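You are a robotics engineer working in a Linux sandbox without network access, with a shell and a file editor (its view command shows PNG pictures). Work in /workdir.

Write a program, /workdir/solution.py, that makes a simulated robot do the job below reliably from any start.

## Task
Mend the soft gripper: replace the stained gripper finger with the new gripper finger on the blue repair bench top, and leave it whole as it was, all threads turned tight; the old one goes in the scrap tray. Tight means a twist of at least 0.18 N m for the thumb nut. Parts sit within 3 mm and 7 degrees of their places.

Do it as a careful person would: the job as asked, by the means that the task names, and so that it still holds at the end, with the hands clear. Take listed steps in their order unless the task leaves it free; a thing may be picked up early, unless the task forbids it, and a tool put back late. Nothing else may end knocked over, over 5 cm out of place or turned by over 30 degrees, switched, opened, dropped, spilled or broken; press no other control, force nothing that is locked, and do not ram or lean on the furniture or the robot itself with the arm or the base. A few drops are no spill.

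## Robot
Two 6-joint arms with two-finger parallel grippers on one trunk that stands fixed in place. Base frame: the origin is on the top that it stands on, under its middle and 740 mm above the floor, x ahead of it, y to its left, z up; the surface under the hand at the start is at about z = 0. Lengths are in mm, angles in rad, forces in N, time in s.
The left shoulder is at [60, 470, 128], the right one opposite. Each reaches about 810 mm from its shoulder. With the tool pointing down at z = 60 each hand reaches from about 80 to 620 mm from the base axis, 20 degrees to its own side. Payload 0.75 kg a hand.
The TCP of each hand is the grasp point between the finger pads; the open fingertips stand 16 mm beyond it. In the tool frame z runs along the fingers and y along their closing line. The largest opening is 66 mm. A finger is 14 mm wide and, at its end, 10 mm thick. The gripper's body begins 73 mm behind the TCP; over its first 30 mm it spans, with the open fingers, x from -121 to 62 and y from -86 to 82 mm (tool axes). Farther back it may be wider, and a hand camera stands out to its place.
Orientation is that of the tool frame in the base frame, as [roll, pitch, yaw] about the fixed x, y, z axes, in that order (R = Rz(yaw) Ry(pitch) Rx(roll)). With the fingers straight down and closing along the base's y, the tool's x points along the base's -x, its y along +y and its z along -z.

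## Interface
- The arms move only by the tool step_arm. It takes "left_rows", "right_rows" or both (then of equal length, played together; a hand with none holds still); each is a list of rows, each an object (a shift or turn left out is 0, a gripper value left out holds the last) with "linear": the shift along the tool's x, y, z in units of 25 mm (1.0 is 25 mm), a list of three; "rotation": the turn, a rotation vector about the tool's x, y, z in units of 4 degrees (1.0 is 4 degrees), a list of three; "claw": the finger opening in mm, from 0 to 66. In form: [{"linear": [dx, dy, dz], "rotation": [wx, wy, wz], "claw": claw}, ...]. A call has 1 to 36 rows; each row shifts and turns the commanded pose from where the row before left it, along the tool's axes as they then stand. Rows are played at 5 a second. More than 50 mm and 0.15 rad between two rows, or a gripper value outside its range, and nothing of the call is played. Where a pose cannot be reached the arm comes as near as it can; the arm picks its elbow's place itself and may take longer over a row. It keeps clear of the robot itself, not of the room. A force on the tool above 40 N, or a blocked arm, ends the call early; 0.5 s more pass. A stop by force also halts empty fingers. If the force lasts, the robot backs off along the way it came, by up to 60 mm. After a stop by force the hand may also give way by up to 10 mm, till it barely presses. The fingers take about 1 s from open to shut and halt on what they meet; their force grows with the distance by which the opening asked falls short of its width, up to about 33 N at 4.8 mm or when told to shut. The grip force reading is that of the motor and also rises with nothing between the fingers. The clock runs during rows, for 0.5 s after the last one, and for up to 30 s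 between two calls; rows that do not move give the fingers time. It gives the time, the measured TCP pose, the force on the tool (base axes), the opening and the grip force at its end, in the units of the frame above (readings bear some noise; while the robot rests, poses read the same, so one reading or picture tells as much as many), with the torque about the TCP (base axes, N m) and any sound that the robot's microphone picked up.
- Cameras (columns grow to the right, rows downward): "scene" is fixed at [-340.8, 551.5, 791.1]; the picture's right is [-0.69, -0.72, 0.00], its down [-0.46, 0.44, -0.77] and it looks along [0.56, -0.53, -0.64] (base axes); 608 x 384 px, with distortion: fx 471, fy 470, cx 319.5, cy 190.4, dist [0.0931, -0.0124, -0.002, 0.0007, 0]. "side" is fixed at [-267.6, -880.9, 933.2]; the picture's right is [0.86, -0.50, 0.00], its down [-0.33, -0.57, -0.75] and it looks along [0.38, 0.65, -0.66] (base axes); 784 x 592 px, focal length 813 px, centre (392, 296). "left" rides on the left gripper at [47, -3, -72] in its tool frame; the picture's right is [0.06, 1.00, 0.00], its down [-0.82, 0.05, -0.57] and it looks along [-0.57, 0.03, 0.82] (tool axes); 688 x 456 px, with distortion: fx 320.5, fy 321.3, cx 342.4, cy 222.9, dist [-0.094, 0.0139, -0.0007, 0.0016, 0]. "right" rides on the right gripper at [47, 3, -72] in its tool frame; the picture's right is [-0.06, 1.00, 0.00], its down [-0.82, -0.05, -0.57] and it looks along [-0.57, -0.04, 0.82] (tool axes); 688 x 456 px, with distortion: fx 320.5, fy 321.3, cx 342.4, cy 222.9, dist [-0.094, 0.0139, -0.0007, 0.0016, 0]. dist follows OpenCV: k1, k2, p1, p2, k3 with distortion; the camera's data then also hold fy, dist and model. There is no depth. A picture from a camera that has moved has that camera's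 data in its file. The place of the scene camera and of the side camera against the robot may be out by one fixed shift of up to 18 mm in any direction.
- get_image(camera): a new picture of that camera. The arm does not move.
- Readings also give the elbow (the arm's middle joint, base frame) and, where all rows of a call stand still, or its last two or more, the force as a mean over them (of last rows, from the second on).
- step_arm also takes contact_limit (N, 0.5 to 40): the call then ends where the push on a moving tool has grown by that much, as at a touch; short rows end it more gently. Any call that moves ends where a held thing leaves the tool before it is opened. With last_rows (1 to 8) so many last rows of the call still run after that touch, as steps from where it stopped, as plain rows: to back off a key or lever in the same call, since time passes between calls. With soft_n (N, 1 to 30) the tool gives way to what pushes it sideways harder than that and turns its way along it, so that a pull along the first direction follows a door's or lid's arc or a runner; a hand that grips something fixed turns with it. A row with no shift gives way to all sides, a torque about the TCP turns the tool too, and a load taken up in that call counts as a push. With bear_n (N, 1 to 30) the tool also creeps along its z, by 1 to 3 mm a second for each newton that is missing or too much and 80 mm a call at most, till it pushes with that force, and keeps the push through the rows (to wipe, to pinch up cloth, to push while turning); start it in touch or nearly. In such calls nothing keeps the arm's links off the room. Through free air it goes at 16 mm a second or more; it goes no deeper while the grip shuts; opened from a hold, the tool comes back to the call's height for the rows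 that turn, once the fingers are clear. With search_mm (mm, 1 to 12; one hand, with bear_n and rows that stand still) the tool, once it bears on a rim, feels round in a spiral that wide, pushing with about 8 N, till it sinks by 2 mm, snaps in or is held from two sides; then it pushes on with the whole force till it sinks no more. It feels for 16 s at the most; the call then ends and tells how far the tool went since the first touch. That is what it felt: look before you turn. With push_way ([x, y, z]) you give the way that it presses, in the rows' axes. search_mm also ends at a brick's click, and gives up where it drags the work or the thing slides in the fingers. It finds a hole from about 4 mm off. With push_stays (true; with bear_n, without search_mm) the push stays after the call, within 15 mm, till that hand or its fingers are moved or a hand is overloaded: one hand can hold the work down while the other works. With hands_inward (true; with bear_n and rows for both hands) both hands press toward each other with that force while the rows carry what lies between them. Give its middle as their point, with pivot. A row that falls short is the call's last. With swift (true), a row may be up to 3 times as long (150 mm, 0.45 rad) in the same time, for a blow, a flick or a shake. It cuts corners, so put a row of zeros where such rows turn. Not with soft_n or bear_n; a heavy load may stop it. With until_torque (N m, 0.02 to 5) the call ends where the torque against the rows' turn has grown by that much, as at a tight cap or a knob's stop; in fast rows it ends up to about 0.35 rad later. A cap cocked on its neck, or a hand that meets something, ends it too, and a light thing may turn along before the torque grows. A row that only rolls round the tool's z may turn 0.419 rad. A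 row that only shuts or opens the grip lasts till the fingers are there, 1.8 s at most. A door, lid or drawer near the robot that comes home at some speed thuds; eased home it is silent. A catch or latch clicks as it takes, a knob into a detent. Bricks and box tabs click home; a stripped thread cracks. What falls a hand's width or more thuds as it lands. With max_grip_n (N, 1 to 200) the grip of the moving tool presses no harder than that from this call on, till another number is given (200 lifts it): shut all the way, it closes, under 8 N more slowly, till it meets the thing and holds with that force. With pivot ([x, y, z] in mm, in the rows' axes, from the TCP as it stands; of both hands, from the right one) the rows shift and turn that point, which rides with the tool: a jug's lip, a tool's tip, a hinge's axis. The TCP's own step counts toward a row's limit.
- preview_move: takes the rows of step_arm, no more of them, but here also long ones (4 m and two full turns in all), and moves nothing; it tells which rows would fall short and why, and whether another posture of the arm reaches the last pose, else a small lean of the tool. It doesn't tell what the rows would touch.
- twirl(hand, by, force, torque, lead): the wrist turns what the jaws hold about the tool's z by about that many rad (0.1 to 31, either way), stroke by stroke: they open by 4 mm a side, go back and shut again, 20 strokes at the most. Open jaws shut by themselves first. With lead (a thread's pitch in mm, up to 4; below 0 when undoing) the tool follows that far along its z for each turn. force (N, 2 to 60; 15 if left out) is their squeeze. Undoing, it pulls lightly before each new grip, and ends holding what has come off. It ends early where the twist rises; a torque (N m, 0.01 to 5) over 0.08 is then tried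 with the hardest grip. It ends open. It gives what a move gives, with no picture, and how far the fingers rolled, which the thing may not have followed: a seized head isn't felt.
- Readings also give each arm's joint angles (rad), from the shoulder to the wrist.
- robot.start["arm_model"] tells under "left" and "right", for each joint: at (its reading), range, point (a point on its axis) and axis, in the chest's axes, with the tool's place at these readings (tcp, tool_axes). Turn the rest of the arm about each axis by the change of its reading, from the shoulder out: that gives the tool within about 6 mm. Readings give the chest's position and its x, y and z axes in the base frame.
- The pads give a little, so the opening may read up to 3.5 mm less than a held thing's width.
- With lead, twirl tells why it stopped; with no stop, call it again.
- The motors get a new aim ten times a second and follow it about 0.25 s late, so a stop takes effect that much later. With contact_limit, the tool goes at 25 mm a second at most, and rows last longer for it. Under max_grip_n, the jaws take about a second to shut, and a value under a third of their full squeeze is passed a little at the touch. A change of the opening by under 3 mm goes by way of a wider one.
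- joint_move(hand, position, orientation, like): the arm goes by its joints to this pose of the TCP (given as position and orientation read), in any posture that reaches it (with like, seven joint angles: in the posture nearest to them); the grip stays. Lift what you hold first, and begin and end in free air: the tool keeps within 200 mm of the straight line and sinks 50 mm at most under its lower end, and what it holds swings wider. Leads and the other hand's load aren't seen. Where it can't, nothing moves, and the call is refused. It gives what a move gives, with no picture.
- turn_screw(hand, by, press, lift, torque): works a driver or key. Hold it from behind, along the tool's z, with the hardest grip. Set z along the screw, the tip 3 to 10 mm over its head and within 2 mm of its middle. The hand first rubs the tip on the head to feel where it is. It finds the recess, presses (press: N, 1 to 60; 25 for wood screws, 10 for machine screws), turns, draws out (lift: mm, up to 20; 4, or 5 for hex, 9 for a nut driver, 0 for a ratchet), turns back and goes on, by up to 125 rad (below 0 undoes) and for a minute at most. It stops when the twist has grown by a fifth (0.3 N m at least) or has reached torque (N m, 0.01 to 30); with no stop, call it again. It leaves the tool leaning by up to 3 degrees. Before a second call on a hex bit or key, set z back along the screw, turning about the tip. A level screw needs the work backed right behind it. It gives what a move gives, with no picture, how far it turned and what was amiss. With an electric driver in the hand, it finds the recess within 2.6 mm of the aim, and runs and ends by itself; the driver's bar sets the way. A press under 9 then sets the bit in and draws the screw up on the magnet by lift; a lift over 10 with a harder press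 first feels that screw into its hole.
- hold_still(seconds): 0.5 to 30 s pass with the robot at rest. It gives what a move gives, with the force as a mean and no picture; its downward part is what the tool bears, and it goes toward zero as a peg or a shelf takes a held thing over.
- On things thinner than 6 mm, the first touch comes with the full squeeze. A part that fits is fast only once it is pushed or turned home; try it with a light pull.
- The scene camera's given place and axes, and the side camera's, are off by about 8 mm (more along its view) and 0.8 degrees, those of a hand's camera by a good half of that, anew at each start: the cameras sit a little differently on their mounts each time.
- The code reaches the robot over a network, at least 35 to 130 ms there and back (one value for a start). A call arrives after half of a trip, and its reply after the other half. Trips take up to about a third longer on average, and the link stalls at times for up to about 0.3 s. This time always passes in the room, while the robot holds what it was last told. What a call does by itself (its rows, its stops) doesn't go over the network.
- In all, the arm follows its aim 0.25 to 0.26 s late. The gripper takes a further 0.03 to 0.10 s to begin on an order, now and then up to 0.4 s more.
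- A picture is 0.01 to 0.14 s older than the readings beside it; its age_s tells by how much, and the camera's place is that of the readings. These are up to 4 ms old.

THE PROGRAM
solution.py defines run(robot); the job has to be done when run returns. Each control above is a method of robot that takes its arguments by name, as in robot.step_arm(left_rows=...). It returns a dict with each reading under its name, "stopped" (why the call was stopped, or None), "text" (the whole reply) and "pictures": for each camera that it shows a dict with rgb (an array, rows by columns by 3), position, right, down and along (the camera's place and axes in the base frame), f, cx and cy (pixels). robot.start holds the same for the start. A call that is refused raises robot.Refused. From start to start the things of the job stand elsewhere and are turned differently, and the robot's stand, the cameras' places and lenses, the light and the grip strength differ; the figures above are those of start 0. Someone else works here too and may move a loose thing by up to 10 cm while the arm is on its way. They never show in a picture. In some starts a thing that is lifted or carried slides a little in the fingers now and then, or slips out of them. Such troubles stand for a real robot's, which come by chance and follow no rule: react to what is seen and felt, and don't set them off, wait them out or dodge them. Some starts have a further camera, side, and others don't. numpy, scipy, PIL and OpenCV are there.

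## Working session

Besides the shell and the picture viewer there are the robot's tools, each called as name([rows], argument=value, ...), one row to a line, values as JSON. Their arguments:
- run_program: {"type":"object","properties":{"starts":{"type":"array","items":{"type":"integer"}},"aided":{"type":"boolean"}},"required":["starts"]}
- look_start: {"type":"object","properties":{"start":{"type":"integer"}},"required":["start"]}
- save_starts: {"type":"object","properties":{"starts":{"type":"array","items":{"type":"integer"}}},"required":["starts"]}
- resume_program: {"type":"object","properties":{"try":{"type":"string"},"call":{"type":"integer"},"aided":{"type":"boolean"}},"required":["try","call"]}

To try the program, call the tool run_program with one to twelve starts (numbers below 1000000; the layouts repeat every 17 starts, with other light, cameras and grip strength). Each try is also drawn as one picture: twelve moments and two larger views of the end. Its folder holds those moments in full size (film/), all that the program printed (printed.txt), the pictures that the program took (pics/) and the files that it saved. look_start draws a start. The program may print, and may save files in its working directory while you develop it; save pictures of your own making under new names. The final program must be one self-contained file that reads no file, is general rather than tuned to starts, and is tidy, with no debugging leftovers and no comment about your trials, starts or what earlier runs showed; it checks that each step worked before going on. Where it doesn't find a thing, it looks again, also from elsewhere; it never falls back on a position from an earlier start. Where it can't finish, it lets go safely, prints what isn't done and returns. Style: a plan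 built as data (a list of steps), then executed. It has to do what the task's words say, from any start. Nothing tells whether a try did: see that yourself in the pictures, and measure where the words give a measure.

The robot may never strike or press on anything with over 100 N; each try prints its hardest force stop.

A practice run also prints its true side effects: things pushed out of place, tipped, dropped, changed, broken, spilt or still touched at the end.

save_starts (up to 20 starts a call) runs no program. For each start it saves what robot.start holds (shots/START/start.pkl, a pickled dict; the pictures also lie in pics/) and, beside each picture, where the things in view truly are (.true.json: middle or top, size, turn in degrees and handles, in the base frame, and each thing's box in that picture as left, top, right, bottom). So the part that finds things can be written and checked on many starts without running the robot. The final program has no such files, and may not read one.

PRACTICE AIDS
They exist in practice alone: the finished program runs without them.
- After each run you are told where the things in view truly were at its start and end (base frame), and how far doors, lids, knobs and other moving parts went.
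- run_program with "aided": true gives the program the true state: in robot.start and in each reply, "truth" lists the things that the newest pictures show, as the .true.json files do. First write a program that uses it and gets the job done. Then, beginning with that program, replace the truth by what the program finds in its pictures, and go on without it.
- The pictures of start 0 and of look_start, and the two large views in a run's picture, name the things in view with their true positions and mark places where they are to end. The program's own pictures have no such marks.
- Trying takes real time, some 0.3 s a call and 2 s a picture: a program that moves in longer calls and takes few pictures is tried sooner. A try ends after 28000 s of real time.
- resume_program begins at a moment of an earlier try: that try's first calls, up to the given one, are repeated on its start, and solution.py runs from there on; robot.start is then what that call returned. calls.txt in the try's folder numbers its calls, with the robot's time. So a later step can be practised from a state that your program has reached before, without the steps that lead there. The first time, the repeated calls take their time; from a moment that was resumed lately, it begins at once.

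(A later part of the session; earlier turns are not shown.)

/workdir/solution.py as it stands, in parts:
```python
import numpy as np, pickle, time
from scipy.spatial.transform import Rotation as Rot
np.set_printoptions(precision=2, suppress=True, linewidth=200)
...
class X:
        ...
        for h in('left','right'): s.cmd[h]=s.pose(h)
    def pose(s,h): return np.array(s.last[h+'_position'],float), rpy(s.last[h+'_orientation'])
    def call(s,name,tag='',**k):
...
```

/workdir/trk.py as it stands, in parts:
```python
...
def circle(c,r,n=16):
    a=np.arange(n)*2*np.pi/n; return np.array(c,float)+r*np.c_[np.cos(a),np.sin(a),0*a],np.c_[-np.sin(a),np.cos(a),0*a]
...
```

View /workdir/v/a.png

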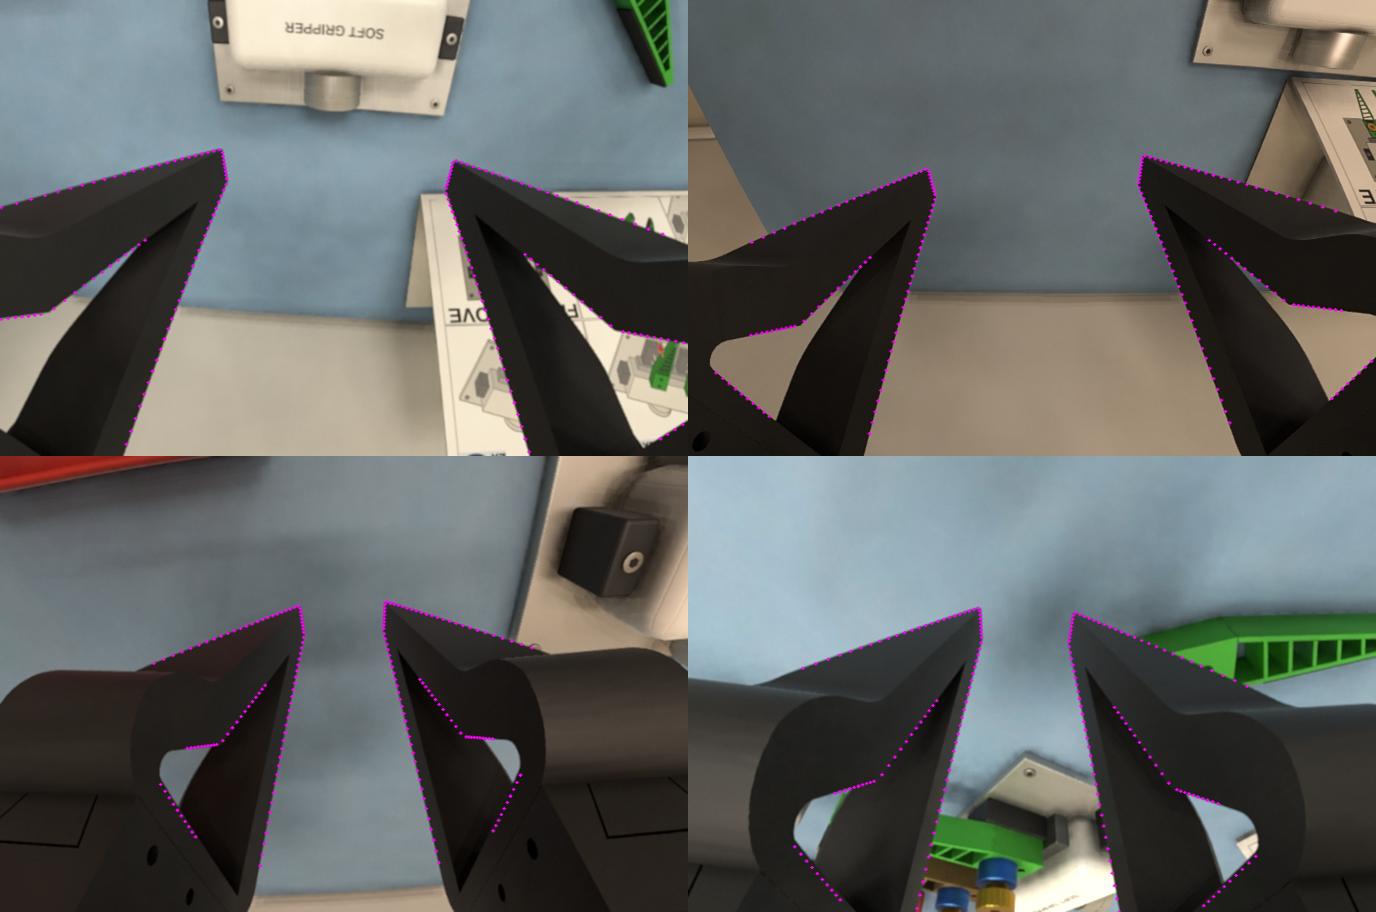

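```bash
cd /workdir
mkdir -p src; cat > src/10_geometry.py <<'E'
"""Replaces the stained finger of the soft gripper with the new one.

Things are located by fitting edge models to the hand cameras' pictures. The soft gripper itself serves as the
reference that tells where each hand truly is; the jaws in the picture tell how each camera sits on its hand.
"""
from dataclasses import dataclass

import cv2
import numpy as np
from scipy.spatial.transform import Rotation

RANDOM = np.random.default_rng(0)


# ------------------------------------------------------------------------------------------------ geometry

class Pose:
    """A rigid transform: the axes R and the origin p of one frame in another."""

    def __init__(self, R=np.eye(3), p=(0, 0, 0)):
        self.R, self.p = np.array(R, float), np.array(p, float)

    def __matmul__(self, other):
        return Pose(self.R @ other.R, self(other.p))

    def __call__(self, points):
        return np.asarray(points, float) @ self.R.T + self.p

    @property
    def inverse(self):
        return Pose(self.R.T, -self.R.T @ self.p)

    @property
    def yaw(self):
        return np.degrees(np.arctan2(self.R[1, 0], self.R[0, 0]))

    def moved(self, shift):
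        return Pose(self.R, self.p + shift)

    def raised(self, height):
        return self.moved([0, 0, height])


def turn(degrees):
    return Rotation.from_rotvec(degrees, degrees=True).as_matrix()


def turn_of(R):
    return Rotation.from_matrix(R).as_rotvec(degrees=True)


def level(p, yaw=0.0):
    return Pose(turn([0, 0, yaw]), p)


def downward(p, yaw=0.0):
    """A tool pose with the fingers straight down; at yaw 0 its camera looks ahead."""
    return level(p, yaw) @ Pose(np.diag([-1, 1, -1]))


def norm(v):
    return np.linalg.norm(v, axis=-1)


def wrapped(degrees):
    return (degrees + 180) % 360 - 180

E
cat > src/20_models.py <<'E'

# ------------------------------------------------------------------------------------------------ shapes

def line(a, b, spacing=4.0):
    """Samples of a straight edge, as rows of point and tangent."""
    a, b = np.array(a, float), np.array(b, float)
    count = max(2, round(norm(b - a) / spacing))
    points = a + np.outer((np.arange(count) + 0.5) / count, b - a)
    return np.hstack([points, np.tile((b - a) / norm(b - a), (count, 1))])


def path(corners, z, spacing=4.0):
    return np.vstack([line((*a, z), (*b, z), spacing) for a, b in zip(corners, corners[1:])])


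def ring(x, y, z, radius, count=12):
    a = np.arange(count) * 2 * np.pi / count
    return np.c_[x + radius * np.cos(a), y + radius * np.sin(a), z + 0 * a, -np.sin(a), np.cos(a), 0 * a]


def prism(outline, low, high):
    """The corners of an upright convex solid."""
    return np.array([(x, y, z) for z in (low, high) for x, y in outline], float)


def box(x0, x1, y0, y1, low, high):
    return prism([(x0, y0), (x1, y0), (x1, y1), (x0, y1)], low, high)


def drum(x, y, radius, low, high):
    return prism(ring(x, y, 0, radius, 16)[:, :2], low, high)


class Shape:
    """Edges to look for, and the convex solids that may hide them."""

    def __init__(self, edges=(), solids=()):
        self.edges = np.vstack([np.zeros((0, 6)), *edges])
        self.solids = list(solids)

    def __add__(self, other):
        return Shape([self.edges, other.edges], self.solids + other.solids)

    def at(self, pose):
        return Shape([np.hstack([pose(self.edges[:, :3]), self.edges[:, 3:] @ pose.R.T])],
                     [pose(corners) for corners in self.solids])

    def hides(self, points, eye):
        hidden = np.zeros(len(points), bool)
        for corners in self.solids:
            faces = ConvexHull(corners).equations
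            inside = -(points @ faces[:, :3].T + faces[:, 3] + 0.5)
            rate = (eye - points) @ faces[:, :3].T + 1e-9
            enters = np.where(rate < 0, inside / rate, 0).max(1)
            hidden |= np.maximum(enters, 0) < np.where(rate > 0, inside / rate, 1).min(1)
        return hidden


def jaws_shape(opening):
    """The outline of the robot's own jaws, in the tool frame."""
    corners = dict(tip=(8.4, 0.4, 16.8), heel=(-1.7, 0.0, 15.9), back=(17.5, 22.1, -30.5), root=(-24.3, 6.3, -48.3),
                   a=(6.1, 3.6, -21.5), b=(10.2, 6.1, -43.5), c=(16.8, 7.2, -50.5), d=(16.9, 8.3, -55.5),
                   e=(2.9, 8.0, -55.7))
    edges = [("tip", "back", 2), ("tip", "heel", 1.2), ("heel", "root", 2), ("a", "b", 2), ("b", "c", 1),
             ("d", "e", 1.5)]
    blade = np.array([corners[k] for k in ("tip", "heel", "back", "root")] + [(-27, 6, -56), (-27, 25, -56), (22, 4, -34)])
    knuckle = np.array([(x, y, z) for x, z in ((21, -32), (27, -42), (27, -56), (-27, -56)) for y in (6, 28)])
    shape = Shape()
    for side in (-1, 1):
        def placed(points):
            return (np.array(points) + [0, opening / 2, 0]) * [1, side, 1]
        shape += Shape([line(placed(corners[a]), placed(corners[b]), spacing) for a, b, spacing in edges],
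                       [placed(blade), placed(knuckle)])
    return shape


def finger_shape():
    """A gripper finger: the origin lies under its stud hole, the tip along -x, the gripping face toward +y."""
    outline = [(-115, 16), (28, 16), (28, -16), (-14, -16), (-115, 10), (-115, 16)]
    edges = [path(outline, 20, 3), ring(0, 0, 20, 3.5, 16), ring(19, 0, 20, 2.8, 12), path(outline[1:], 0, 4),
             line((-30, 16, 0), (28, 16, 0)), line((-15, -12, 20), (-15, 12, 20), 3)]
    edges += [line((x, y, 0), (x, y, 20)) for x, y in ((28, 16), (28, -16))]
    return Shape(edges, [prism(outline[:-1], 0, 20)])


def base_shape():
    """The soft gripper without its fingers: the origin lies on the bench between the studs, the housing along +x."""
    edges = [path([(-21.5, -104.5), (142.6, -104.5), (142.6, 104.5), (-21.5, 104.5), (-21.5, -104.5)], 7.7),
             path([(41.9, -65.9), (31.2, -65.9), (31.2, 65.9), (41.9, 65.9)], 35.7)]
    solids = [box(42, 112, -78, 78, 8, 62), box(31.2, 42, -66, 66, 8, 35.7), box(112, 136, -20, 20, 14, 54)]
    for side in (-1, 1):
        edges += [ring(x, 94 * side, 10, 1.8) for x in (-11, 132)]
        edges += [path([(61, 80 * side), (61, 93.8 * side), (90, 93.8 * side), (90, 80 * side)], 38.6)]
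        solids += [box(-22, 28, 21 * side, 55 * side, 8, 30), box(61, 90, 78 * side, 93.8 * side, 8, 38.6)]
    return Shape(edges, solids)


NUT_SHAPE = Shape([ring(0, 0, 16, 12.6, 32), ring(0, 0, 16, 3.5, 16), ring(0, 0, 0, 12.8, 32)],
                  [drum(0, 0, 12.6, 0, 16)])
COLLAR_SHAPE = Shape([ring(0, 0, 14, 13.6, 32), ring(0, 0, 14, 3.6, 16), ring(0, 0, 0, 13.8, 32)],
                     [drum(0, 0, 13.6, 0, 14)])
FINGER_SHAPE = finger_shape()
BASE_SHAPE = base_shape()

E
sed -i 's/^from scipy.spatial.transform/from scipy.spatial import ConvexHull\nfrom scipy.spatial.transform/' src/10_geometry.py
cat > src/30_vision.py <<'E'

# ------------------------------------------------------------------------------------------------ vision

@dataclass
class Match:
    """A fitted shape: its pose in the camera's frame and the share of its visible edges that the picture bears out."""
    pose: Pose
    share: float
    count: int

    def good(self, share, count):
        return self.share >= share and self.count >= count


class Picture:
    BINS = 8

    def __init__(self, data):
        self.rgb = np.asarray(data["rgb"], np.float32)
        self.size = np.array(self.rgb.shape[1::-1])
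        axes = np.array([data["right"], data["down"], data["along"]], float).T
        self.pose = Pose(Rotation.from_matrix(axes).as_matrix(), data["position"])
        self.focal = np.array([data["f"], data.get("fy", data["f"])])
        self.centre = np.array([data["cx"], data["cy"]]) - 0.5
        self.dist = np.array(data.get("dist", np.zeros(5)), float)
        self.tones = 16 * np.sqrt(self.rgb)
        self.edge_maps = {}

    def project(self, points):
        """Pixels of points in the camera's frame."""
        x, y = np.moveaxis(np.clip(points[..., :2] / np.maximum(points[..., 2:], 1), -2, 2), -1, 0)
        k1, k2, p1, p2, k3 = self.dist
        r = x * x + y * y
        gain = 1 + r * (k1 + r * (k2 + r * k3))
        bent = np.stack([x * gain + 2 * p1 * x * y + p2 * (r + 2 * x * x),
                         y * gain + p1 * (r + 2 * y * y) + 2 * p2 * x * y], -1)
        return bent * self.focal + self.centre

    def cast(self, pixels, camera, height):
        """Where the rays through these pixels meet a level plane, the camera standing at the given pose."""
        matrix = np.array([[self.focal[0], 0, self.centre[0]], [0, self.focal[1], self.centre[1]], [0, 0, 1]])
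        flat = cv2.undistortPoints(np.array(pixels, float).reshape(-1, 1, 2), matrix, self.dist).reshape(-1, 2)
        rays = np.c_[flat, np.ones(len(flat))] @ camera.R.T
        return camera.p + rays * ((height - camera.p[2]) / np.minimum(rays[:, 2:], -1e-3))

    def cover(self, shape, margin=3):
        """The mask of what the solids of a shape, given in the camera's frame, cover."""
        mask = np.zeros(self.rgb.shape[:2], np.uint8)
        for corners in shape.solids:
            pairs = ConvexHull(corners).simplices[:, [0, 1, 1, 2, 2, 0]].reshape(-1, 2)
            steps = np.linspace(0, 1, 8)[:, None, None]
            points = (corners[pairs[:, 0]] * steps + corners[pairs[:, 1]] * (1 - steps)).reshape(-1, 3)
            cv2.fillConvexPoly(mask, cv2.convexHull(np.round(self.project(points)).astype(np.int32)), 1)
        return cv2.dilate(mask, np.ones((2 * margin + 1,) * 2, np.uint8)) > 0

    def inside(self, pixels, mask=None):
        ok = ((pixels > 3) & (pixels < self.size - 4)).all(-1)
        if mask is not None:
            ok[ok] = ~mask[pixels[ok][:, 1].astype(int), pixels[ok][:, 0].astype(int)]
        return ok

    def edge_map(self, blur):
        """For each direction, how near each pixel is to an edge that runs that way."""
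        if not self.edge_maps:
            smooth = cv2.GaussianBlur(self.tones, (0, 0), 0.8)
            dx, dy = cv2.Sobel(smooth, -1, 1, 0) / 8, cv2.Sobel(smooth, -1, 0, 1) / 8
            strongest = (dx * dx + dy * dy).argmax(2)[..., None]
            dx, dy = (np.take_along_axis(d, strongest, 2)[..., 0] for d in (dx, dy))
            on_edge = cv2.Canny((dx * 16).astype(np.int16), (dy * 16).astype(np.int16), 40, 70, L2gradient=True) > 0
            angle = np.arctan2(dy, dx)
            self.edge_maps[0] = np.array([
                cv2.distanceTransform(np.uint8(~(on_edge & (abs(np.cos(angle - k * np.pi / self.BINS)) > 0.94))),
                                      cv2.DIST_L2, 3) for k in range(self.BINS)])
        if blur not in self.edge_maps:
            nearness = np.exp(-0.5 * (self.edge_maps[0] / blur) ** 2)
            self.edge_maps[blur] = nearness - 0.5 * np.array([cv2.blur(m, (61, 61)) for m in nearness])
        return self.edge_maps[blur]

    def edge_offsets(self, pixels, normals, reach):
        """How far along each normal the most likely edge lies; not a number where there is none."""
        steps = np.arange(-reach - 1, reach + 1.01, 0.5)
        profile = 0
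        for aside in (-1, 0, 1):
            spots = pixels[:, None] + steps[:, None] * normals[:, None] + aside * normals[:, None, ::-1] * [-1, 1]
            profile = profile + cv2.remap(self.tones, spots.astype(np.float32), None, cv2.INTER_CUBIC,
                                          borderMode=cv2.BORDER_REPLICATE) / 3
        slope = norm(profile[:, 2:] - profile[:, :-2])
        before, here, after, steps = slope[:, :-2], slope[:, 1:-1], slope[:, 2:], steps[2:-2]
        worth = np.where((here > before) & (here >= after) & (here > 4),
                         np.sqrt(here) * np.exp(-(steps / reach) ** 2), 0)
        offsets = steps + 0.25 * (before - after) / np.minimum(before - 2 * here + after, -1e-6)
        return np.where(worth.max(1) > 0, offsets[np.arange(len(pixels)), worth.argmax(1)], np.nan)

    def fit(self, shape, guess, frame, spread, mask=None):
        """Finds a shape near a guessed pose. It may be off by turns (degrees) about and shifts along the axes of
        the frame, with the given standard deviations. Poses are in the camera's frame."""
        spread = np.array(spread, float)
        local = shape.at(frame.inverse @ guess)

        def placed(errors, points):
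            errors = np.atleast_2d(errors) * spread
            R = frame.R @ turn(errors[:, :3])
            return points @ R.transpose(0, 2, 1) + frame(errors[:, 3:])[:, None]

        def pose_at(error):
            return frame @ Pose(turn(error[:3] * spread[:3]), error[3:] * spread[3:])

        def visible(error):
            pose = pose_at(error)
            edges = local.edges[~local.hides(local.edges[:, :3], pose.inverse.p)]
            pixels = self.project(pose(edges[:, :3]))
            along = self.project(pose(edges[:, :3] + 0.1 * edges[:, 3:])) - pixels
            normals = along[:, ::-1] * [1, -1] / (norm(along)[:, None] + 1e-9)
            ok = self.inside(pixels, mask)
            return edges[ok, :3], normals[ok]

        def sensitivity(error, points):
            pixels = self.project(placed(np.vstack([error, error + 1e-3 * np.eye(6)]), points))
            return pixels[0], np.moveaxis(pixels[1:] - pixels[0], 0, -1) / 1e-3

        def search(points, normals):
            """An annealed random search; gives a few differing starts for the exact fit."""
            pixels, slopes = sensitivity(np.zeros(6), points)
            bins = np.round(np.arctan2(normals[:, 1], normals[:, 0]) * self.BINS / np.pi).astype(int) % self.BINS
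            strength, ways = np.linalg.eigh(np.einsum("nij,nik->jk", slopes, slopes) / len(points))
            swarm = RANDOM.normal(size=(4000, 6)) * 1.2
            for blur in (6, 6, 4, 4, 3, 3, 2, 2, 1.5, 1.5):
                spots = np.clip(np.round(pixels + np.einsum("nij,sj->sni", slopes, swarm, optimize=True)),
                                0, self.size - 1).astype(np.int32)
                score = self.edge_map(blur)[bins, spots[..., 1], spots[..., 0]].mean(1) - 0.002 * (swarm ** 2).sum(1)
                best = swarm[np.argsort(-score)[:60]]
                stride = np.minimum(0.5, 0.6 * blur / np.sqrt(np.maximum(strength, 1e-9)))
                jumps = RANDOM.normal(size=(1200, 6)) * RANDOM.uniform(0.3, 1.5, (1200, 1))
                swarm = np.vstack([best, np.repeat(best, 20, 0) + (jumps * stride) @ ways.T])
            return best[[0, 10, 30]]

        def refine(error):
            share, points = 0.0, []
            for reach in (4, 3, 3, 2.5, 2.5):
                points, normals = visible(error)
                if len(points) < 8:
                    return 0.0, 0, error
                pixels, slopes = sensitivity(error, points)
                offsets = np.nan_to_num(self.edge_offsets(pixels, normals, reach), nan=99)
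                slopes, step = np.einsum("nij,ni->nj", slopes, normals), np.zeros(6)
                for _ in range(5):
                    weighted = slopes.T / (1 + ((offsets - slopes @ step) / (reach / 4)) ** 2) ** 2
                    step = np.linalg.solve(weighted @ slopes + np.eye(6), weighted @ offsets - error)
                error = error + step
                share = np.exp(-0.5 * ((offsets - slopes @ step) / 0.7) ** 2).mean()
            return share, len(points), error

        points, normals = visible(np.zeros(6))
        if len(points) < 8:
            return Match(guess, 0.0, 0)
        some = RANDOM.permutation(len(points))[:200]
        fits = [refine(start) for start in (np.zeros(6), *search(points[some], normals[some]))]
        share, count, error = max(fits, key=lambda fit: fit[0] - 0.002 * fit[2] @ fit[2])
        return Match(pose_at(error) @ frame.inverse @ guess, share, count)

E
cat > dev.py <<'E'
import glob,pickle,time
src=''.join(open(f).read() for f in sorted(glob.glob('/workdir/src/*.py')))
exec(compile(src,'src','exec'))
np.set_printoptions(precision=2, suppress=True, linewidth=200)
def load(run):
    d=glob.glob(f'/workdir/runs/{run}*')[0]
    L=pickle.load(open(d+'/log.pkl','rb')); out=[]; last=None
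    for n,tag,k,r in L:
        if 'left_position' in r: last=r
        if n=='get_image':
            c=Picture(r['pictures'][k['camera']]); c.name=k['camera']; c.read=last; c.tag=tag; c.truth=r.get('truth'); out.append(c)
    return L,out
def overlay(c,shape,pose,mask=None,k=2,im=None,col=(255,0,255)):
    if im is None:
        im=c.rgb.copy()
        if mask is not None: im[mask]=im[mask]*.7+[40,0,0]
        im=cv2.resize(im.astype(np.uint8),None,fx=k,fy=k,interpolation=cv2.INTER_CUBIC)
    P=shape.edges[:,:3]; P=P[~shape.hides(P,pose.inverse.p)]; uv=c.project(pose(P)); uv=uv[c.inside(uv,mask)]
    for u in uv: cv2.circle(im,tuple(np.round(((u+.5)*k-.5)*8).astype(int)),7,col,-1,cv2.LINE_AA,3)
    return im
def sheet(ims,cols,name='/workdir/v/a.png'):
    ims=[np.uint8(i) for i in ims]; ims=ims+[ims[0]*0]*(-len(ims)%cols)
    cv2.imwrite(name,np.vstack([np.hstack(ims[i:i+cols]) for i in range(0,len(ims),cols)])[...,::-1])
E
cat > t9.py <<'E'
from dev import *
NOM={h:Pose(*v) for h,v in pickle.load(open('NOM.pkl','rb')).items()}
MT={}
for s in range(17):
    d=pickle.load(open(f'shots/{s}/start.pkl','rb'))
    for h in('left','right'):
        c=Picture(d['pictures'][h]); g=NOM[h].inverse; t=time.time(); sh=jaws_shape(66); sh.solids=[]
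        m=c.fit(sh,g,Pose(g.R),[.35]*3+[4]*3); mt=m.pose.inverse; MT[s,h]=mt
        print(s,h,round(m.share,2),m.count,turn_of(mt.R@NOM[h].R.T),mt.p-NOM[h].p,round(time.time()-t,2))
flip=Pose(np.diag([1,-1,-1]),[0,38,50])
whole=BASE_SHAPE+FINGER_SHAPE.at(level([0,-38,30]))+FINGER_SHAPE.at(Pose(np.diag([1,-1,1]),[0,38,30]))
for y in(-38,38): whole+=COLLAR_SHAPE.at(level([0,y,50]))+NUT_SHAPE.at(level([0,y,64]))
C=load('003')[1]+[c for c in load('004')[1] if c.tag=='he']; ims=[]
for c in C:
    mt=MT[0,c.name]; tool=c.pose@NOM[c.name].inverse; mask=c.cover(jaws_shape(66).at(mt.inverse)); out=[]
    for k in range(3):
        bad=Pose(turn(RANDOM.normal(size=3)*[2,2,1.5])@tool.R,tool.p+RANDOM.normal(size=3)*6); cam=bad@mt
        m=c.fit(whole,cam.inverse@level([182,0,0]),cam.inverse@level(bad.p),[3,3,2,9,9,9],mask)
        true=level([182,0,0])@m.pose.inverse@mt.inverse; out.append((round(m.share,2),m.count,turn_of(true.R@tool.R.T),true.p-tool.p))
    b=max(out,key=lambda o:o[0]); print(c.name,*b,[float(o[0]) for o in out],np.array([norm(o[3]-b[3]) for o in out]))
    ims.append(overlay(c,whole,m.pose,mask,1))
sheet(ims[::7][:4],2)
E
time python3 t9.py
```

```text
0 left 0.9 175 [-0.45 -0.15  0.19] [-3.01  1.16  3.81] 0.64
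0 right 0.92 196 [ 0.29 -0.1  -0.5 ] [-0.78 -0.38 -6.72] 0.51
1 left 0.92 196 [-0.08 -0.21  0.21] [-1.9   0.75 -6.27] 0.52
1 right 0.93 196 [-0.02 -0.18  0.6 ] [ 0.13  5.39 -9.59] 0.54
2 left 0.93 196 [ 0.07  0.09 -0.26] [ 4.63 -0.06 -2.35] 0.53
2 right 0.84 196 [-0.28  0.45  0.13] [ 3.51 -2.08 -7.34] 0.52
3 left 0.9 196 [ 0.34 -0.59  0.21] [ 3.38 -1.44 -3.61] 0.51
3 right 0.91 194 [ 0.03 -0.57  0.4 ] [ 2.91 -1.15 -2.37] 0.52
4 left 0.9 187 [ 0.19 -0.29 -0.24] [-2.99  2.63 -1.31] 0.54
4 right 0.89 185 [-0.37  0.02  0.16] [ 1.7  -0.24  2.61] 0.51
5 left 0.91 184 [ 0.04 -0.39  0.21] [4.54 0.33 4.15] 0.51
5 right 0.81 195 [-0.4   0.22  0.04] [ 5.77 -3.   -3.57] 0.53
6 left 0.9 185 [ 0.23  0.59 -0.09] [-1.4   1.14  1.65] 0.52
6 right 0.92 194 [-0.44  0.32  0.6 ] [ 1.06  4.39 -4.47] 0.52
7 left 0.92 188 [-0.14 -0.09  0.3 ] [-2.15 -1.39  0.35] 0.56
7 right 0.92 192 [-0.36  0.33  0.48] [-3.49 -0.24 -4.59] 0.52
8 left 0.91 182 [0.14 0.3  0.06] [4.68 0.11 4.02] 0.49
8 right 0.92 196 [ 0.55 -0.34  0.37] [ 1.12 -1.33 -6.75] 0.55
9 left 0.91 177 [ 0.37 -0.34  0.07] [-2.13  0.19  4.11] 0.58
9 right 0.93 194 [ 0.01 -0.31 -0.08] [ 0.78  3.21 -3.98] 0.53
10 left 0.93 185 [ 0.06  0.12 -0.36] [-0.53 -6.08  2.01] 0.52
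10 right 0.89 190 [ 0.2  -0.18 -0.28] [ 0.86 -1.09 -0.12] 0.52
11 left 0.93 196 [ 0.15 -0.11  0.41] [ 6.15 -0.03 -1.37] 0.54
11 right 0.9 171 [ 0.06 -0.18  0.49] [-0.32 -1.8   4.49] 0.51
12 left 0.93 187 [-0.14 -0.41 -0.06] [-0.75 -2.4   1.71] 0.57
12 right 0.92 196 [-0.21  0.21  0.04] [ 5.7  -1.75 -2.87] 0.53
13 left 0.88 171 [ 0.23  0.35 -0.15] [-7.82  2.27  2.27] 0.49
13 right 0.93 196 [ 0.02 -0.1  -0.13] [ 5.7   1.48 -1.81] 0.49
14 left 0.87 155 [ 0.32 -0.08 -0.26] [-3.08  3.86  9.89] 0.5
14 right 0.89 184 [-0.05 -0.04  0.04] [ 1.85 -3.2   2.03] 0.43
15 left 0.88 196 [ 0.26  0.06 -0.12] [ 3.46 -0.82 -1.55] 0.47
15 right 0.92 196 [-0.21 -0.71  0.28] [ 5.59  0.55 -5.49] 0.54
16 left 0.93 196 [0.09 0.47 0.23] [ 6.61 -1.96 -1.33] 0.53
16 right 0.9 182 [ 0.14 -0.09 -0.36] [-0.39 -2.2   1.76] 0.46
right 0.79 620 [ 1.81  1.34 -0.12] [-5.54  2.56  1.78] [0.78, 0.79, 0.78] [0.03 0.   0.04]
right 0.78 565 [ 2.    1.17 -0.52] [-4.22  3.2   2.29] [0.78, 0.78, 0.78] [0.   0.02 0.02]
right 0.77 517 [ 1.58  1.45 -0.47] [-6.21  3.08  0.39] [0.77, 0.77, 0.77] [0.   0.08 0.1 ]
right 0.78 591 [ 1.74  1.37 -0.43] [-5.96  3.18  0.21] [0.77, 0.78, 0.78] [0.06 0.   0.02]
right 0.75 593 [ 1.88  1.15 -0.4 ] [-5.59  3.2   0.33] [0.75, 0.75, 0.75] [0.   0.03 0.04]
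right 0.69 545 [ 1.93  0.69 -1.01] [-4.    3.28  1.49] [0.69, 0.69, 0.69] [0.   0.03 0.03]
right 0.74 567 [ 1.83  1.13 -0.46] [-4.69  3.03  0.19] [0.73, 0.74, 0.73] [0.07 0.   0.05]
right 0.81 634 [ 1.77  1.1  -0.09] [-4.95  2.49 -0.14] [0.81, 0.81, 0.81] [0.   0.01 0.02]
right 0.84 652 [1.68 1.2  0.06] [-4.89  2.03 -0.22] [0.84, 0.84, 0.84] [0.   0.01 0.02]
right 0.79 645 [1.91 0.85 0.36] [-4.15  1.57  0.28] [0.79, 0.79, 0.79] [0.   0.1  0.05]
right 0.81 522 [ 1.83  1.17 -0.5 ] [-4.61  3.1   2.43] [0.81, 0.81, 0.81] [0.   0.02 0.02]
right 0.76 622 [ 1.85  1.2  -0.44] [-4.53  2.64  2.69] [0.76, 0.76, 0.76] [0.   0.02 0.04]
left 0.79 627 [-2.09 -0.91  1.36] [-6.13 -8.57  0.27] [0.79, 0.79, 0.79] [0.   0.03 0.03]
left 0.76 577 [-1.66 -1.18  1.59] [-4.87 -8.27 -0.62] [0.76, 0.76, 0.76] [0.   0.04 0.03]
left 0.74 528 [-2.4  -0.73  0.69] [-6.94 -9.1   0.81] [0.74, 0.74, 0.73] [0.   0.03 0.02]
left 0.75 620 [-2.51 -0.85  0.64] [-5.76 -8.51  0.95] [0.75, 0.74, 0.75] [0.   0.09 0.02]
left 0.7 592 [-2.44 -1.01  0.67] [-4.28 -8.09  0.89] [0.7, 0.7, 0.7] [0.   0.03 0.03]
left 0.64 558 [-2.13 -1.16  0.87] [-3.88 -7.85  2.  ] [0.64, 0.64, 0.64] [0.   0.01 0.02]
left 0.74 526 [-2.24 -0.95  0.68] [-3.47 -7.77  0.62] [0.73, 0.74, 0.73] [0.05 0.   0.01]
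left 0.75 633 [-2.27 -1.09  0.58] [-4.06 -7.85  0.45] [0.75, 0.75, 0.75] [0.   0.07 0.1 ]
left 0.79 701 [-2.36 -0.99  0.42] [-4.54 -7.97  1.27] [0.79, 0.79, 0.79] [0.   0.05 0.07]
left 0.73 657 [-2.14 -1.4   0.81] [-4.13 -6.69  0.57] [0.73, 0.73, 0.72] [0.   0.04 0.02]
left 0.74 547 [-1.96 -1.09  1.27] [-5.26 -8.7   0.96] [0.74, 0.74, 0.74] [0.   0.05 0.02]
left 0.77 616 [-2.14 -0.8   1.26] [-4.92 -8.25  2.07] [0.77, 0.76, 0.77] [0.   0.06 0.05]
right 0.81 536 [1.73 1.24 0.11] [-5.42  2.35  0.51] [0.8, 0.81, 0.8] [0.02 0.   0.02]
right 0.74 484 [1.77 1.28 0.19] [-5.31  2.67  0.51] [0.74, 0.72, 0.72] [0.   0.08 0.1 ]
right 0.79 514 [1.74 1.33 0.09] [-5.39  2.37  0.37] [0.79, 0.79, 0.79] [0.   0.02 0.02]
right 0.83 449 [1.75 1.14 0.05] [-6.05  2.51  0.24] [0.83, 0.83, 0.82] [0.   0.07 0.03]
right 0.82 564 [1.63 1.29 0.08] [-5.37  2.5   0.38] [0.82, 0.82, 0.82] [0.   0.02 0.05]
right 0.82 646 [1.67 1.23 0.11] [-5.53  2.67  0.46] [0.82, 0.82, 0.82] [0.   0.03 0.01]
right 0.83 656 [1.67 1.27 0.15] [-5.39  2.37  0.49] [0.83, 0.83, 0.83] [0.   0.01 0.01]
left 0.81 564 [-2.23 -0.98  0.75] [-5.03 -8.5   0.62] [0.81, 0.81, 0.81] [0.   0.04 0.03]
left 0.74 471 [-2.22 -1.05  0.69] [-5.87 -8.91  0.86] [0.74, 0.74, 0.74] [0.   0.08 0.04]
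left 0.72 428 [-2.34 -0.96  0.89] [-5.64 -8.01  0.68] [0.72, 0.72, 0.72] [0.   0.02 0.01]
left 0.8 389 [-2.29 -0.85  0.82] [-5.51 -8.15  1.07] [0.8, 0.8, 0.8] [0.   0.13 0.09]
left 0.78 538 [-2.39 -0.82  0.81] [-5.11 -8.01  0.78] [0.78, 0.77, 0.78] [0.   0.03 0.03]
left 0.8 634 [-2.32 -0.94  0.84] [-5.15 -8.09  1.16] [0.8, 0.8, 0.8] [0.   0.04 0.05]
left 0.8 662 [-2.31 -0.98  0.75] [-5.42 -8.2   0.88] [0.8, 0.8, 0.8] [0.   0.11 0.07]
real	1m57.614s
user	2m44.128s
sys	0m7.304s
```

```bash
cd /workdir; cat > t10.py <<'E'
from dev import *
st=pickle.load(open('shots/0/start.pkl','rb'))
def rpy(o): return Rotation.from_euler('xyz',o).as_matrix()
def fk(h,q):
    m=st['arm_model'][h]; T=Pose(p=st['chest position']); ax=[];pt=[]
    for a,a0,p,u in zip(q,m['at'],m['point'],m['axis']):
        if not any(u): continue
        ax.append(T.R@u); pt.append(T(p)); R=Rotation.from_rotvec(np.array(u)*(a-a0)).as_matrix(); T=T@Pose(R,p-R@np.array(p))
    tool=T@Pose(np.array(m['tool_axes']).T,m['tcp']); ax=np.array(ax)
    return tool,np.vstack([np.cross(ax,tool.p-np.array(pt)).T,ax.T])
if __name__=='__main__':
  L,_=load('003'); cmd={h:Pose(rpy(st[h+'_orientation']),st[h+'_position']) for h in('left','right')}; prev={}
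  for n,tag,k,r in L:
    if n!='step_arm': continue
    h='left' if 'left_rows' in k else 'right'
    for row in k[h+'_rows']: cmd[h]=cmd[h]@Pose(turn(np.array(row.get('rotation',[0,0,0]))*4),np.array(row.get('linear',[0,0,0]))*25)
    q=np.array(r[h+'_joint angles']); tool,J=fk(h,q); rd=Pose(rpy(r[h+'_orientation']),r[h+'_position'])
    lag=np.linalg.solve(J,np.r_[cmd[h].p-rd.p,np.radians(turn_of(cmd[h].R@rd.R.T))]); q=np.delete(q,2)
    print(h[0],tag.ljust(9),'dq',np.round((q-prev.get(h,q))*1000).astype(int).clip(-99,99),'lag',(lag*1000).round(0),'fk',(tool.p-rd.p).round(1)); prev[h]=q
E
python3 t10.py
```

```text
l away      dq [0 0 0 0 0 0] lag [ 0. -3.  0. -2.  9.  2.] fk [0.3 0.5 0. ]
r s         dq [0 0 0 0 0 0] lag [-1.  1. -6. 12. -4. -4.] fk [-0.5  0.3  0.3]
r step0 2   dq [ 2  7 -8 -4  3  1] lag [-8. -3.  1. 14. -7. -9.] fk [ 0.  -0.3 -0.7]
r step0 2   dq [-6  0 -2  0  0 -3] lag [-7. -1. -3. 14. -5. -9.] fk [0.3 0.2 0.1]
r step0 2   dq [-1  2  0  0  0 -4] lag [ -8.  -3.  -1.  14.  -7. -11.] fk [-0.5 -0.1 -0.5]
r step0 2   dq [-6  2 -2  0  0 -5] lag [ -7.  -1.  -6.  14.  -5. -11.] fk [-0.2  0.3 -0.4]
r step0 -2  dq [0 0 0 0 0 0] lag [-3. -3. -2. 14. -6. -7.] fk [-0.3  0.2 -0.4]
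r step0 -2  dq [2 0 0 0 0 2] lag [-1. -6.  3. 14. -8. -4.] fk [ 0.2 -0.1 -0.5]
r step0 -2  dq [ 7  0  0  0 -2  5] lag [-4. -7.  1. 15. -4. -6.] fk [-0.2  0.4  0. ]
r step0 -2  dq [ 4  0  2  0 -1  4] lag [-3. -9.  5. 15. -5. -6.] fk [-0.3  0.1 -0.5]
r step0 -2  dq [3 0 0 0 0 3] lag [ -2. -10.   6.  15.  -5.  -5.] fk [-0.1  0.3 -0.3]
r step0 -2  dq [4 0 2 0 0 5] lag [ -1. -12.   6.  14.  -5.  -4.] fk [-0.4  0.3 -0.4]
r step0 2   dq [0 0 1 0 0 0] lag [ -5. -10.   3.  14.  -3.  -8.] fk [-0.4  0.1 -0.5]
r step0 2   dq [-6  0  0  0  0 -5] lag [-5. -9.  1. 14. -3. -8.] fk [ 0.2 -0.3 -0.6]
r step1 2   dq [ 0  0 -1  0  0  0] lag [-4. -2. -8. 14.  0. -7.] fk [ 0.2 -0.3 -0.3]
r step1 2   dq [  0   5 -11   0   3   0] lag [ -3.   0. -10.  14.  -0.  -6.] fk [0.5 0.4 0.4]
r step1 2   dq [  0   7 -10   0   4   2] lag [ -2.  -0. -10.  15.   1.  -4.] fk [ 0.2 -0.2  0.2]
r step1 2   dq [ 2  7 -9  0  3  0] lag [-1. -1. -9. 15. -0. -4.] fk [-0.5 -0.1 -0.4]
r step1 -2  dq [ 0  0 -2  0  0  0] lag [-2. -7.  2. 15. -3. -5.] fk [-0.4  0.2  0.2]
r step1 -2  dq [0 0 2 0 0 0] lag [ -4. -15.  13.  15.  -8.  -6.] fk [-0.5 -0.1 -0.3]
r step1 -2  dq [ 0  0  9  0  0 -2] lag [ -5. -21.  13.  14. -11.  -7.] fk [-0.4 -0.  -0.4]
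r step1 -2  dq [ 0 -2 10  0 -5  0] lag [ -6. -27.  12.  14. -10.  -8.] fk [-0.4  0.5  0.7]
r step1 -2  dq [ 0 -7 14  0 -5  0] lag [ -7. -26.   9.  14.  -8. -10.] fk [-0.3  0.3  0.1]
r step1 -2  dq [-2 -5  9  0 -4  0] lag [ -6. -27.   8.  14.  -6.  -9.] fk [-0.2  0.6  0.2]
r step1 2   dq [0 0 0 0 2 0] lag [ -5. -20.  -1.  14.  -3.  -8.] fk [-0.3  0.2 -0.1]
r step1 2   dq [ 0  0 -6  0  0  0] lag [ -5. -14.  -4.  15.  -4.  -8.] fk [ 0.   0.4 -0.4]
r step2 2   dq [ 0  0 -5  0  7  0] lag [ -4. -13.  -5.  15.  -3.  -7.] fk [-0.2  0.3 -0.9]
r step2 2   dq [ 0 -2 -7  0  9  0] lag [ -5. -15.  -4.  16.  -5.  -7.] fk [-0.2 -0.1  0.4]
r step2 2   dq [ 0  0 -3  0  3  0] lag [ -5. -14.  -8.  16.  -1.  -8.] fk [-0.1  0.2  0.3]
r step2 2   dq [ 0  0 -7  0  7  0] lag [ -5. -14.  -8.  16.  -1.  -7.] fk [-0.3  0.2  0.4]
r step2 -2  dq [0 0 0 0 0 0] lag [ -5. -15.   1.  16.  -9.  -7.] fk [-0.4 -0.   0.1]
r step2 -2  dq [ 0  0  0  0 -5  0] lag [ -5. -14.   6.  15. -10.  -7.] fk [-0.2 -0.1 -0.1]
r step2 -2  dq [ 0  0  2  0 -9  0] lag [ -5. -13.  10.  15.  -9.  -7.] fk [-0.1  0.3  0.1]
r step2 -2  dq [ 0  0  8  0 -7  0] lag [ -4. -13.   9.  15.  -8.  -7.] fk [-0.2  0.1 -0.2]
r step2 -2  dq [ 0  0  0  0 -3  0] lag [ -4. -12.  13.  15.  -9.  -7.] fk [-0.3  0.1  0.1]
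r step2 -2  dq [ 0  0  9  0 -7  0] lag [ -4. -10.  10.  15.  -8.  -6.] fk [-0.4 -0.  -0.3]
r step2 2   dq [0 0 0 0 0 0] lag [ -4. -12.   5.  15.  -3.  -7.] fk [-0.3  0.1 -0.1]
r step2 2   dq [0 0 0 0 3 0] lag [ -4. -13.   0.  14.  -2.  -7.] fk [-0.1  0.1 -0.2]
r v         dq [-10  99 -99  99  99  24] lag [-6. -3. -2. 19. -5. -0.] fk [-0.2  0.2 -0.5]
r v         dq [-99  99  18  99 -26 -99] lag [-5. -2. 11. 17. -7. -9.] fk [-0.2 -0.  -0.3]
r v         dq [ 99 -99  99 -99 -99 -99] lag [ -0. -30.  12.  11.  -9. -11.] fk [-0.5  0.3 -0.4]
r v         dq [-72 -99  99  -2  -5 -99] lag [ -3. -19.  -0.  12.   1. -11.] fk [0.  0.2 0.3]
r v         dq [-99 -32  -3   0  47 -99] lag [ -4. -21.  -4.  13.  -5.  -6.] fk [-0.1 -0.  -0.5]
r v         dq [-57 -99  99  99 -99 -99] lag [ -6. -17.   8.  20.  -5. -18.] fk [-0.3 -0.1 -0.6]
r v         dq [  0  99 -99 -99  99 -99] lag [ 2.  2. -6.  9. -2. -6.] fk [-0.1  0.4  0.5]
r v         dq [  0  99 -99 -87  99 -99] lag [-0.  0. -5.  8.  0. -4.] fk [-0.1  0.3 -0. ]
r v         dq [ 73  93 -99 -77 -18 -99] lag [ -0.  -8.   5.  10. -12.  -1.] fk [ 0.1 -0.2  0.5]
r v         dq [-99  99 -99  99  99 -99] lag [-3. -7. 17. 19. -6. -3.] fk [ 0.1  0.2 -0.6]
r           dq [ 99 -99  99   7 -99  99] lag [ -1. -34.  17.  12. -11.   4.] fk [-0.3 -0.   0. ]
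r v         dq [-37   8  99  99 -99  99] lag [ -2. -32.  16.  18. -10.   0.] fk [-0.4  0.  -0.4]
r v         dq [ 12  -1 -63 -58 -56  99] lag [ -2. -21.  -1.  15. -11.  -6.] fk [-0.3  0.4 -0.6]
r away      dq [-99 -99  99 -99  99 -99] lag [ -7. -10.   5.   5.   4.  -9.] fk [-0.2 -0.1 -0. ]
l v         dq [ 99  99 -99  99  99  99] lag [ -1.  17. -22.   5.  14.   7.] fk [-0.1  0.1  0.6]
l v         dq [-99  99  13  99 -16 -99] lag [-1. 16. -4.  5.  3.  1.] fk [0.4 0.4 0.1]
l v         dq [ 99 -99  99 -99 -99 -99] lag [-4. -9. -4.  3.  2. -5.] fk [-0.1  0.6 -0.2]
l v         dq [-75 -99  99  -1  -4 -99] lag [-4. -8. -7.  4.  9. -4.] fk [0.4 0.2 0.6]
l v         dq [-99 -35  -3   3  42 -99] lag [ -1.  -7. -11.   0.   9.  -2.] fk [-0.6  0.3 -0.1]
l v         dq [-56 -90  99  99 -99 -99] lag [ -5. -14.   7.   1.  -6.  -0.] fk [-0.5 -0.3 -0.4]
l v         dq [  0  99 -99 -99  99 -99] lag [  2.  13. -13.  -2.  10.  -4.] fk [-0.3  0.1  0.2]
l v         dq [  0  99 -99 -89  99 -99] lag [-1.  8. -3. -1.  2.  2.] fk [-0.1  0.2 -0.3]
l v         dq [ 73  85 -99 -75 -25 -99] lag [ 0. 10. -3. -2. -4. -4.] fk [ 0.  -0.2  0. ]
l v         dq [-99  99 -99  99  99 -99] lag [ 2.  7.  8. -2. -1. -4.] fk [-0.1  0.1  0.2]
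l           dq [ 99 -99  99  -4 -99  99] lag [ -2. -23.  10.   3.  -9.   5.] fk [-0.1 -0.   0.4]
l v         dq [-39   7  99  99 -99  99] lag [ -1. -20.   6.   6.  -7.   2.] fk [ 0.5  0.3 -0.2]
l v         dq [ 11  -2 -61 -54 -61  99] lag [  2.  -8. -11.  -2.  -3.   5.] fk [-0.6  0.1 -0.3]
l away      dq [-99 -99  99 -99  99 -99] lag [-1.  0. -0. -8.  7. -5.] fk [-0.1  0.4 -0.1]
```

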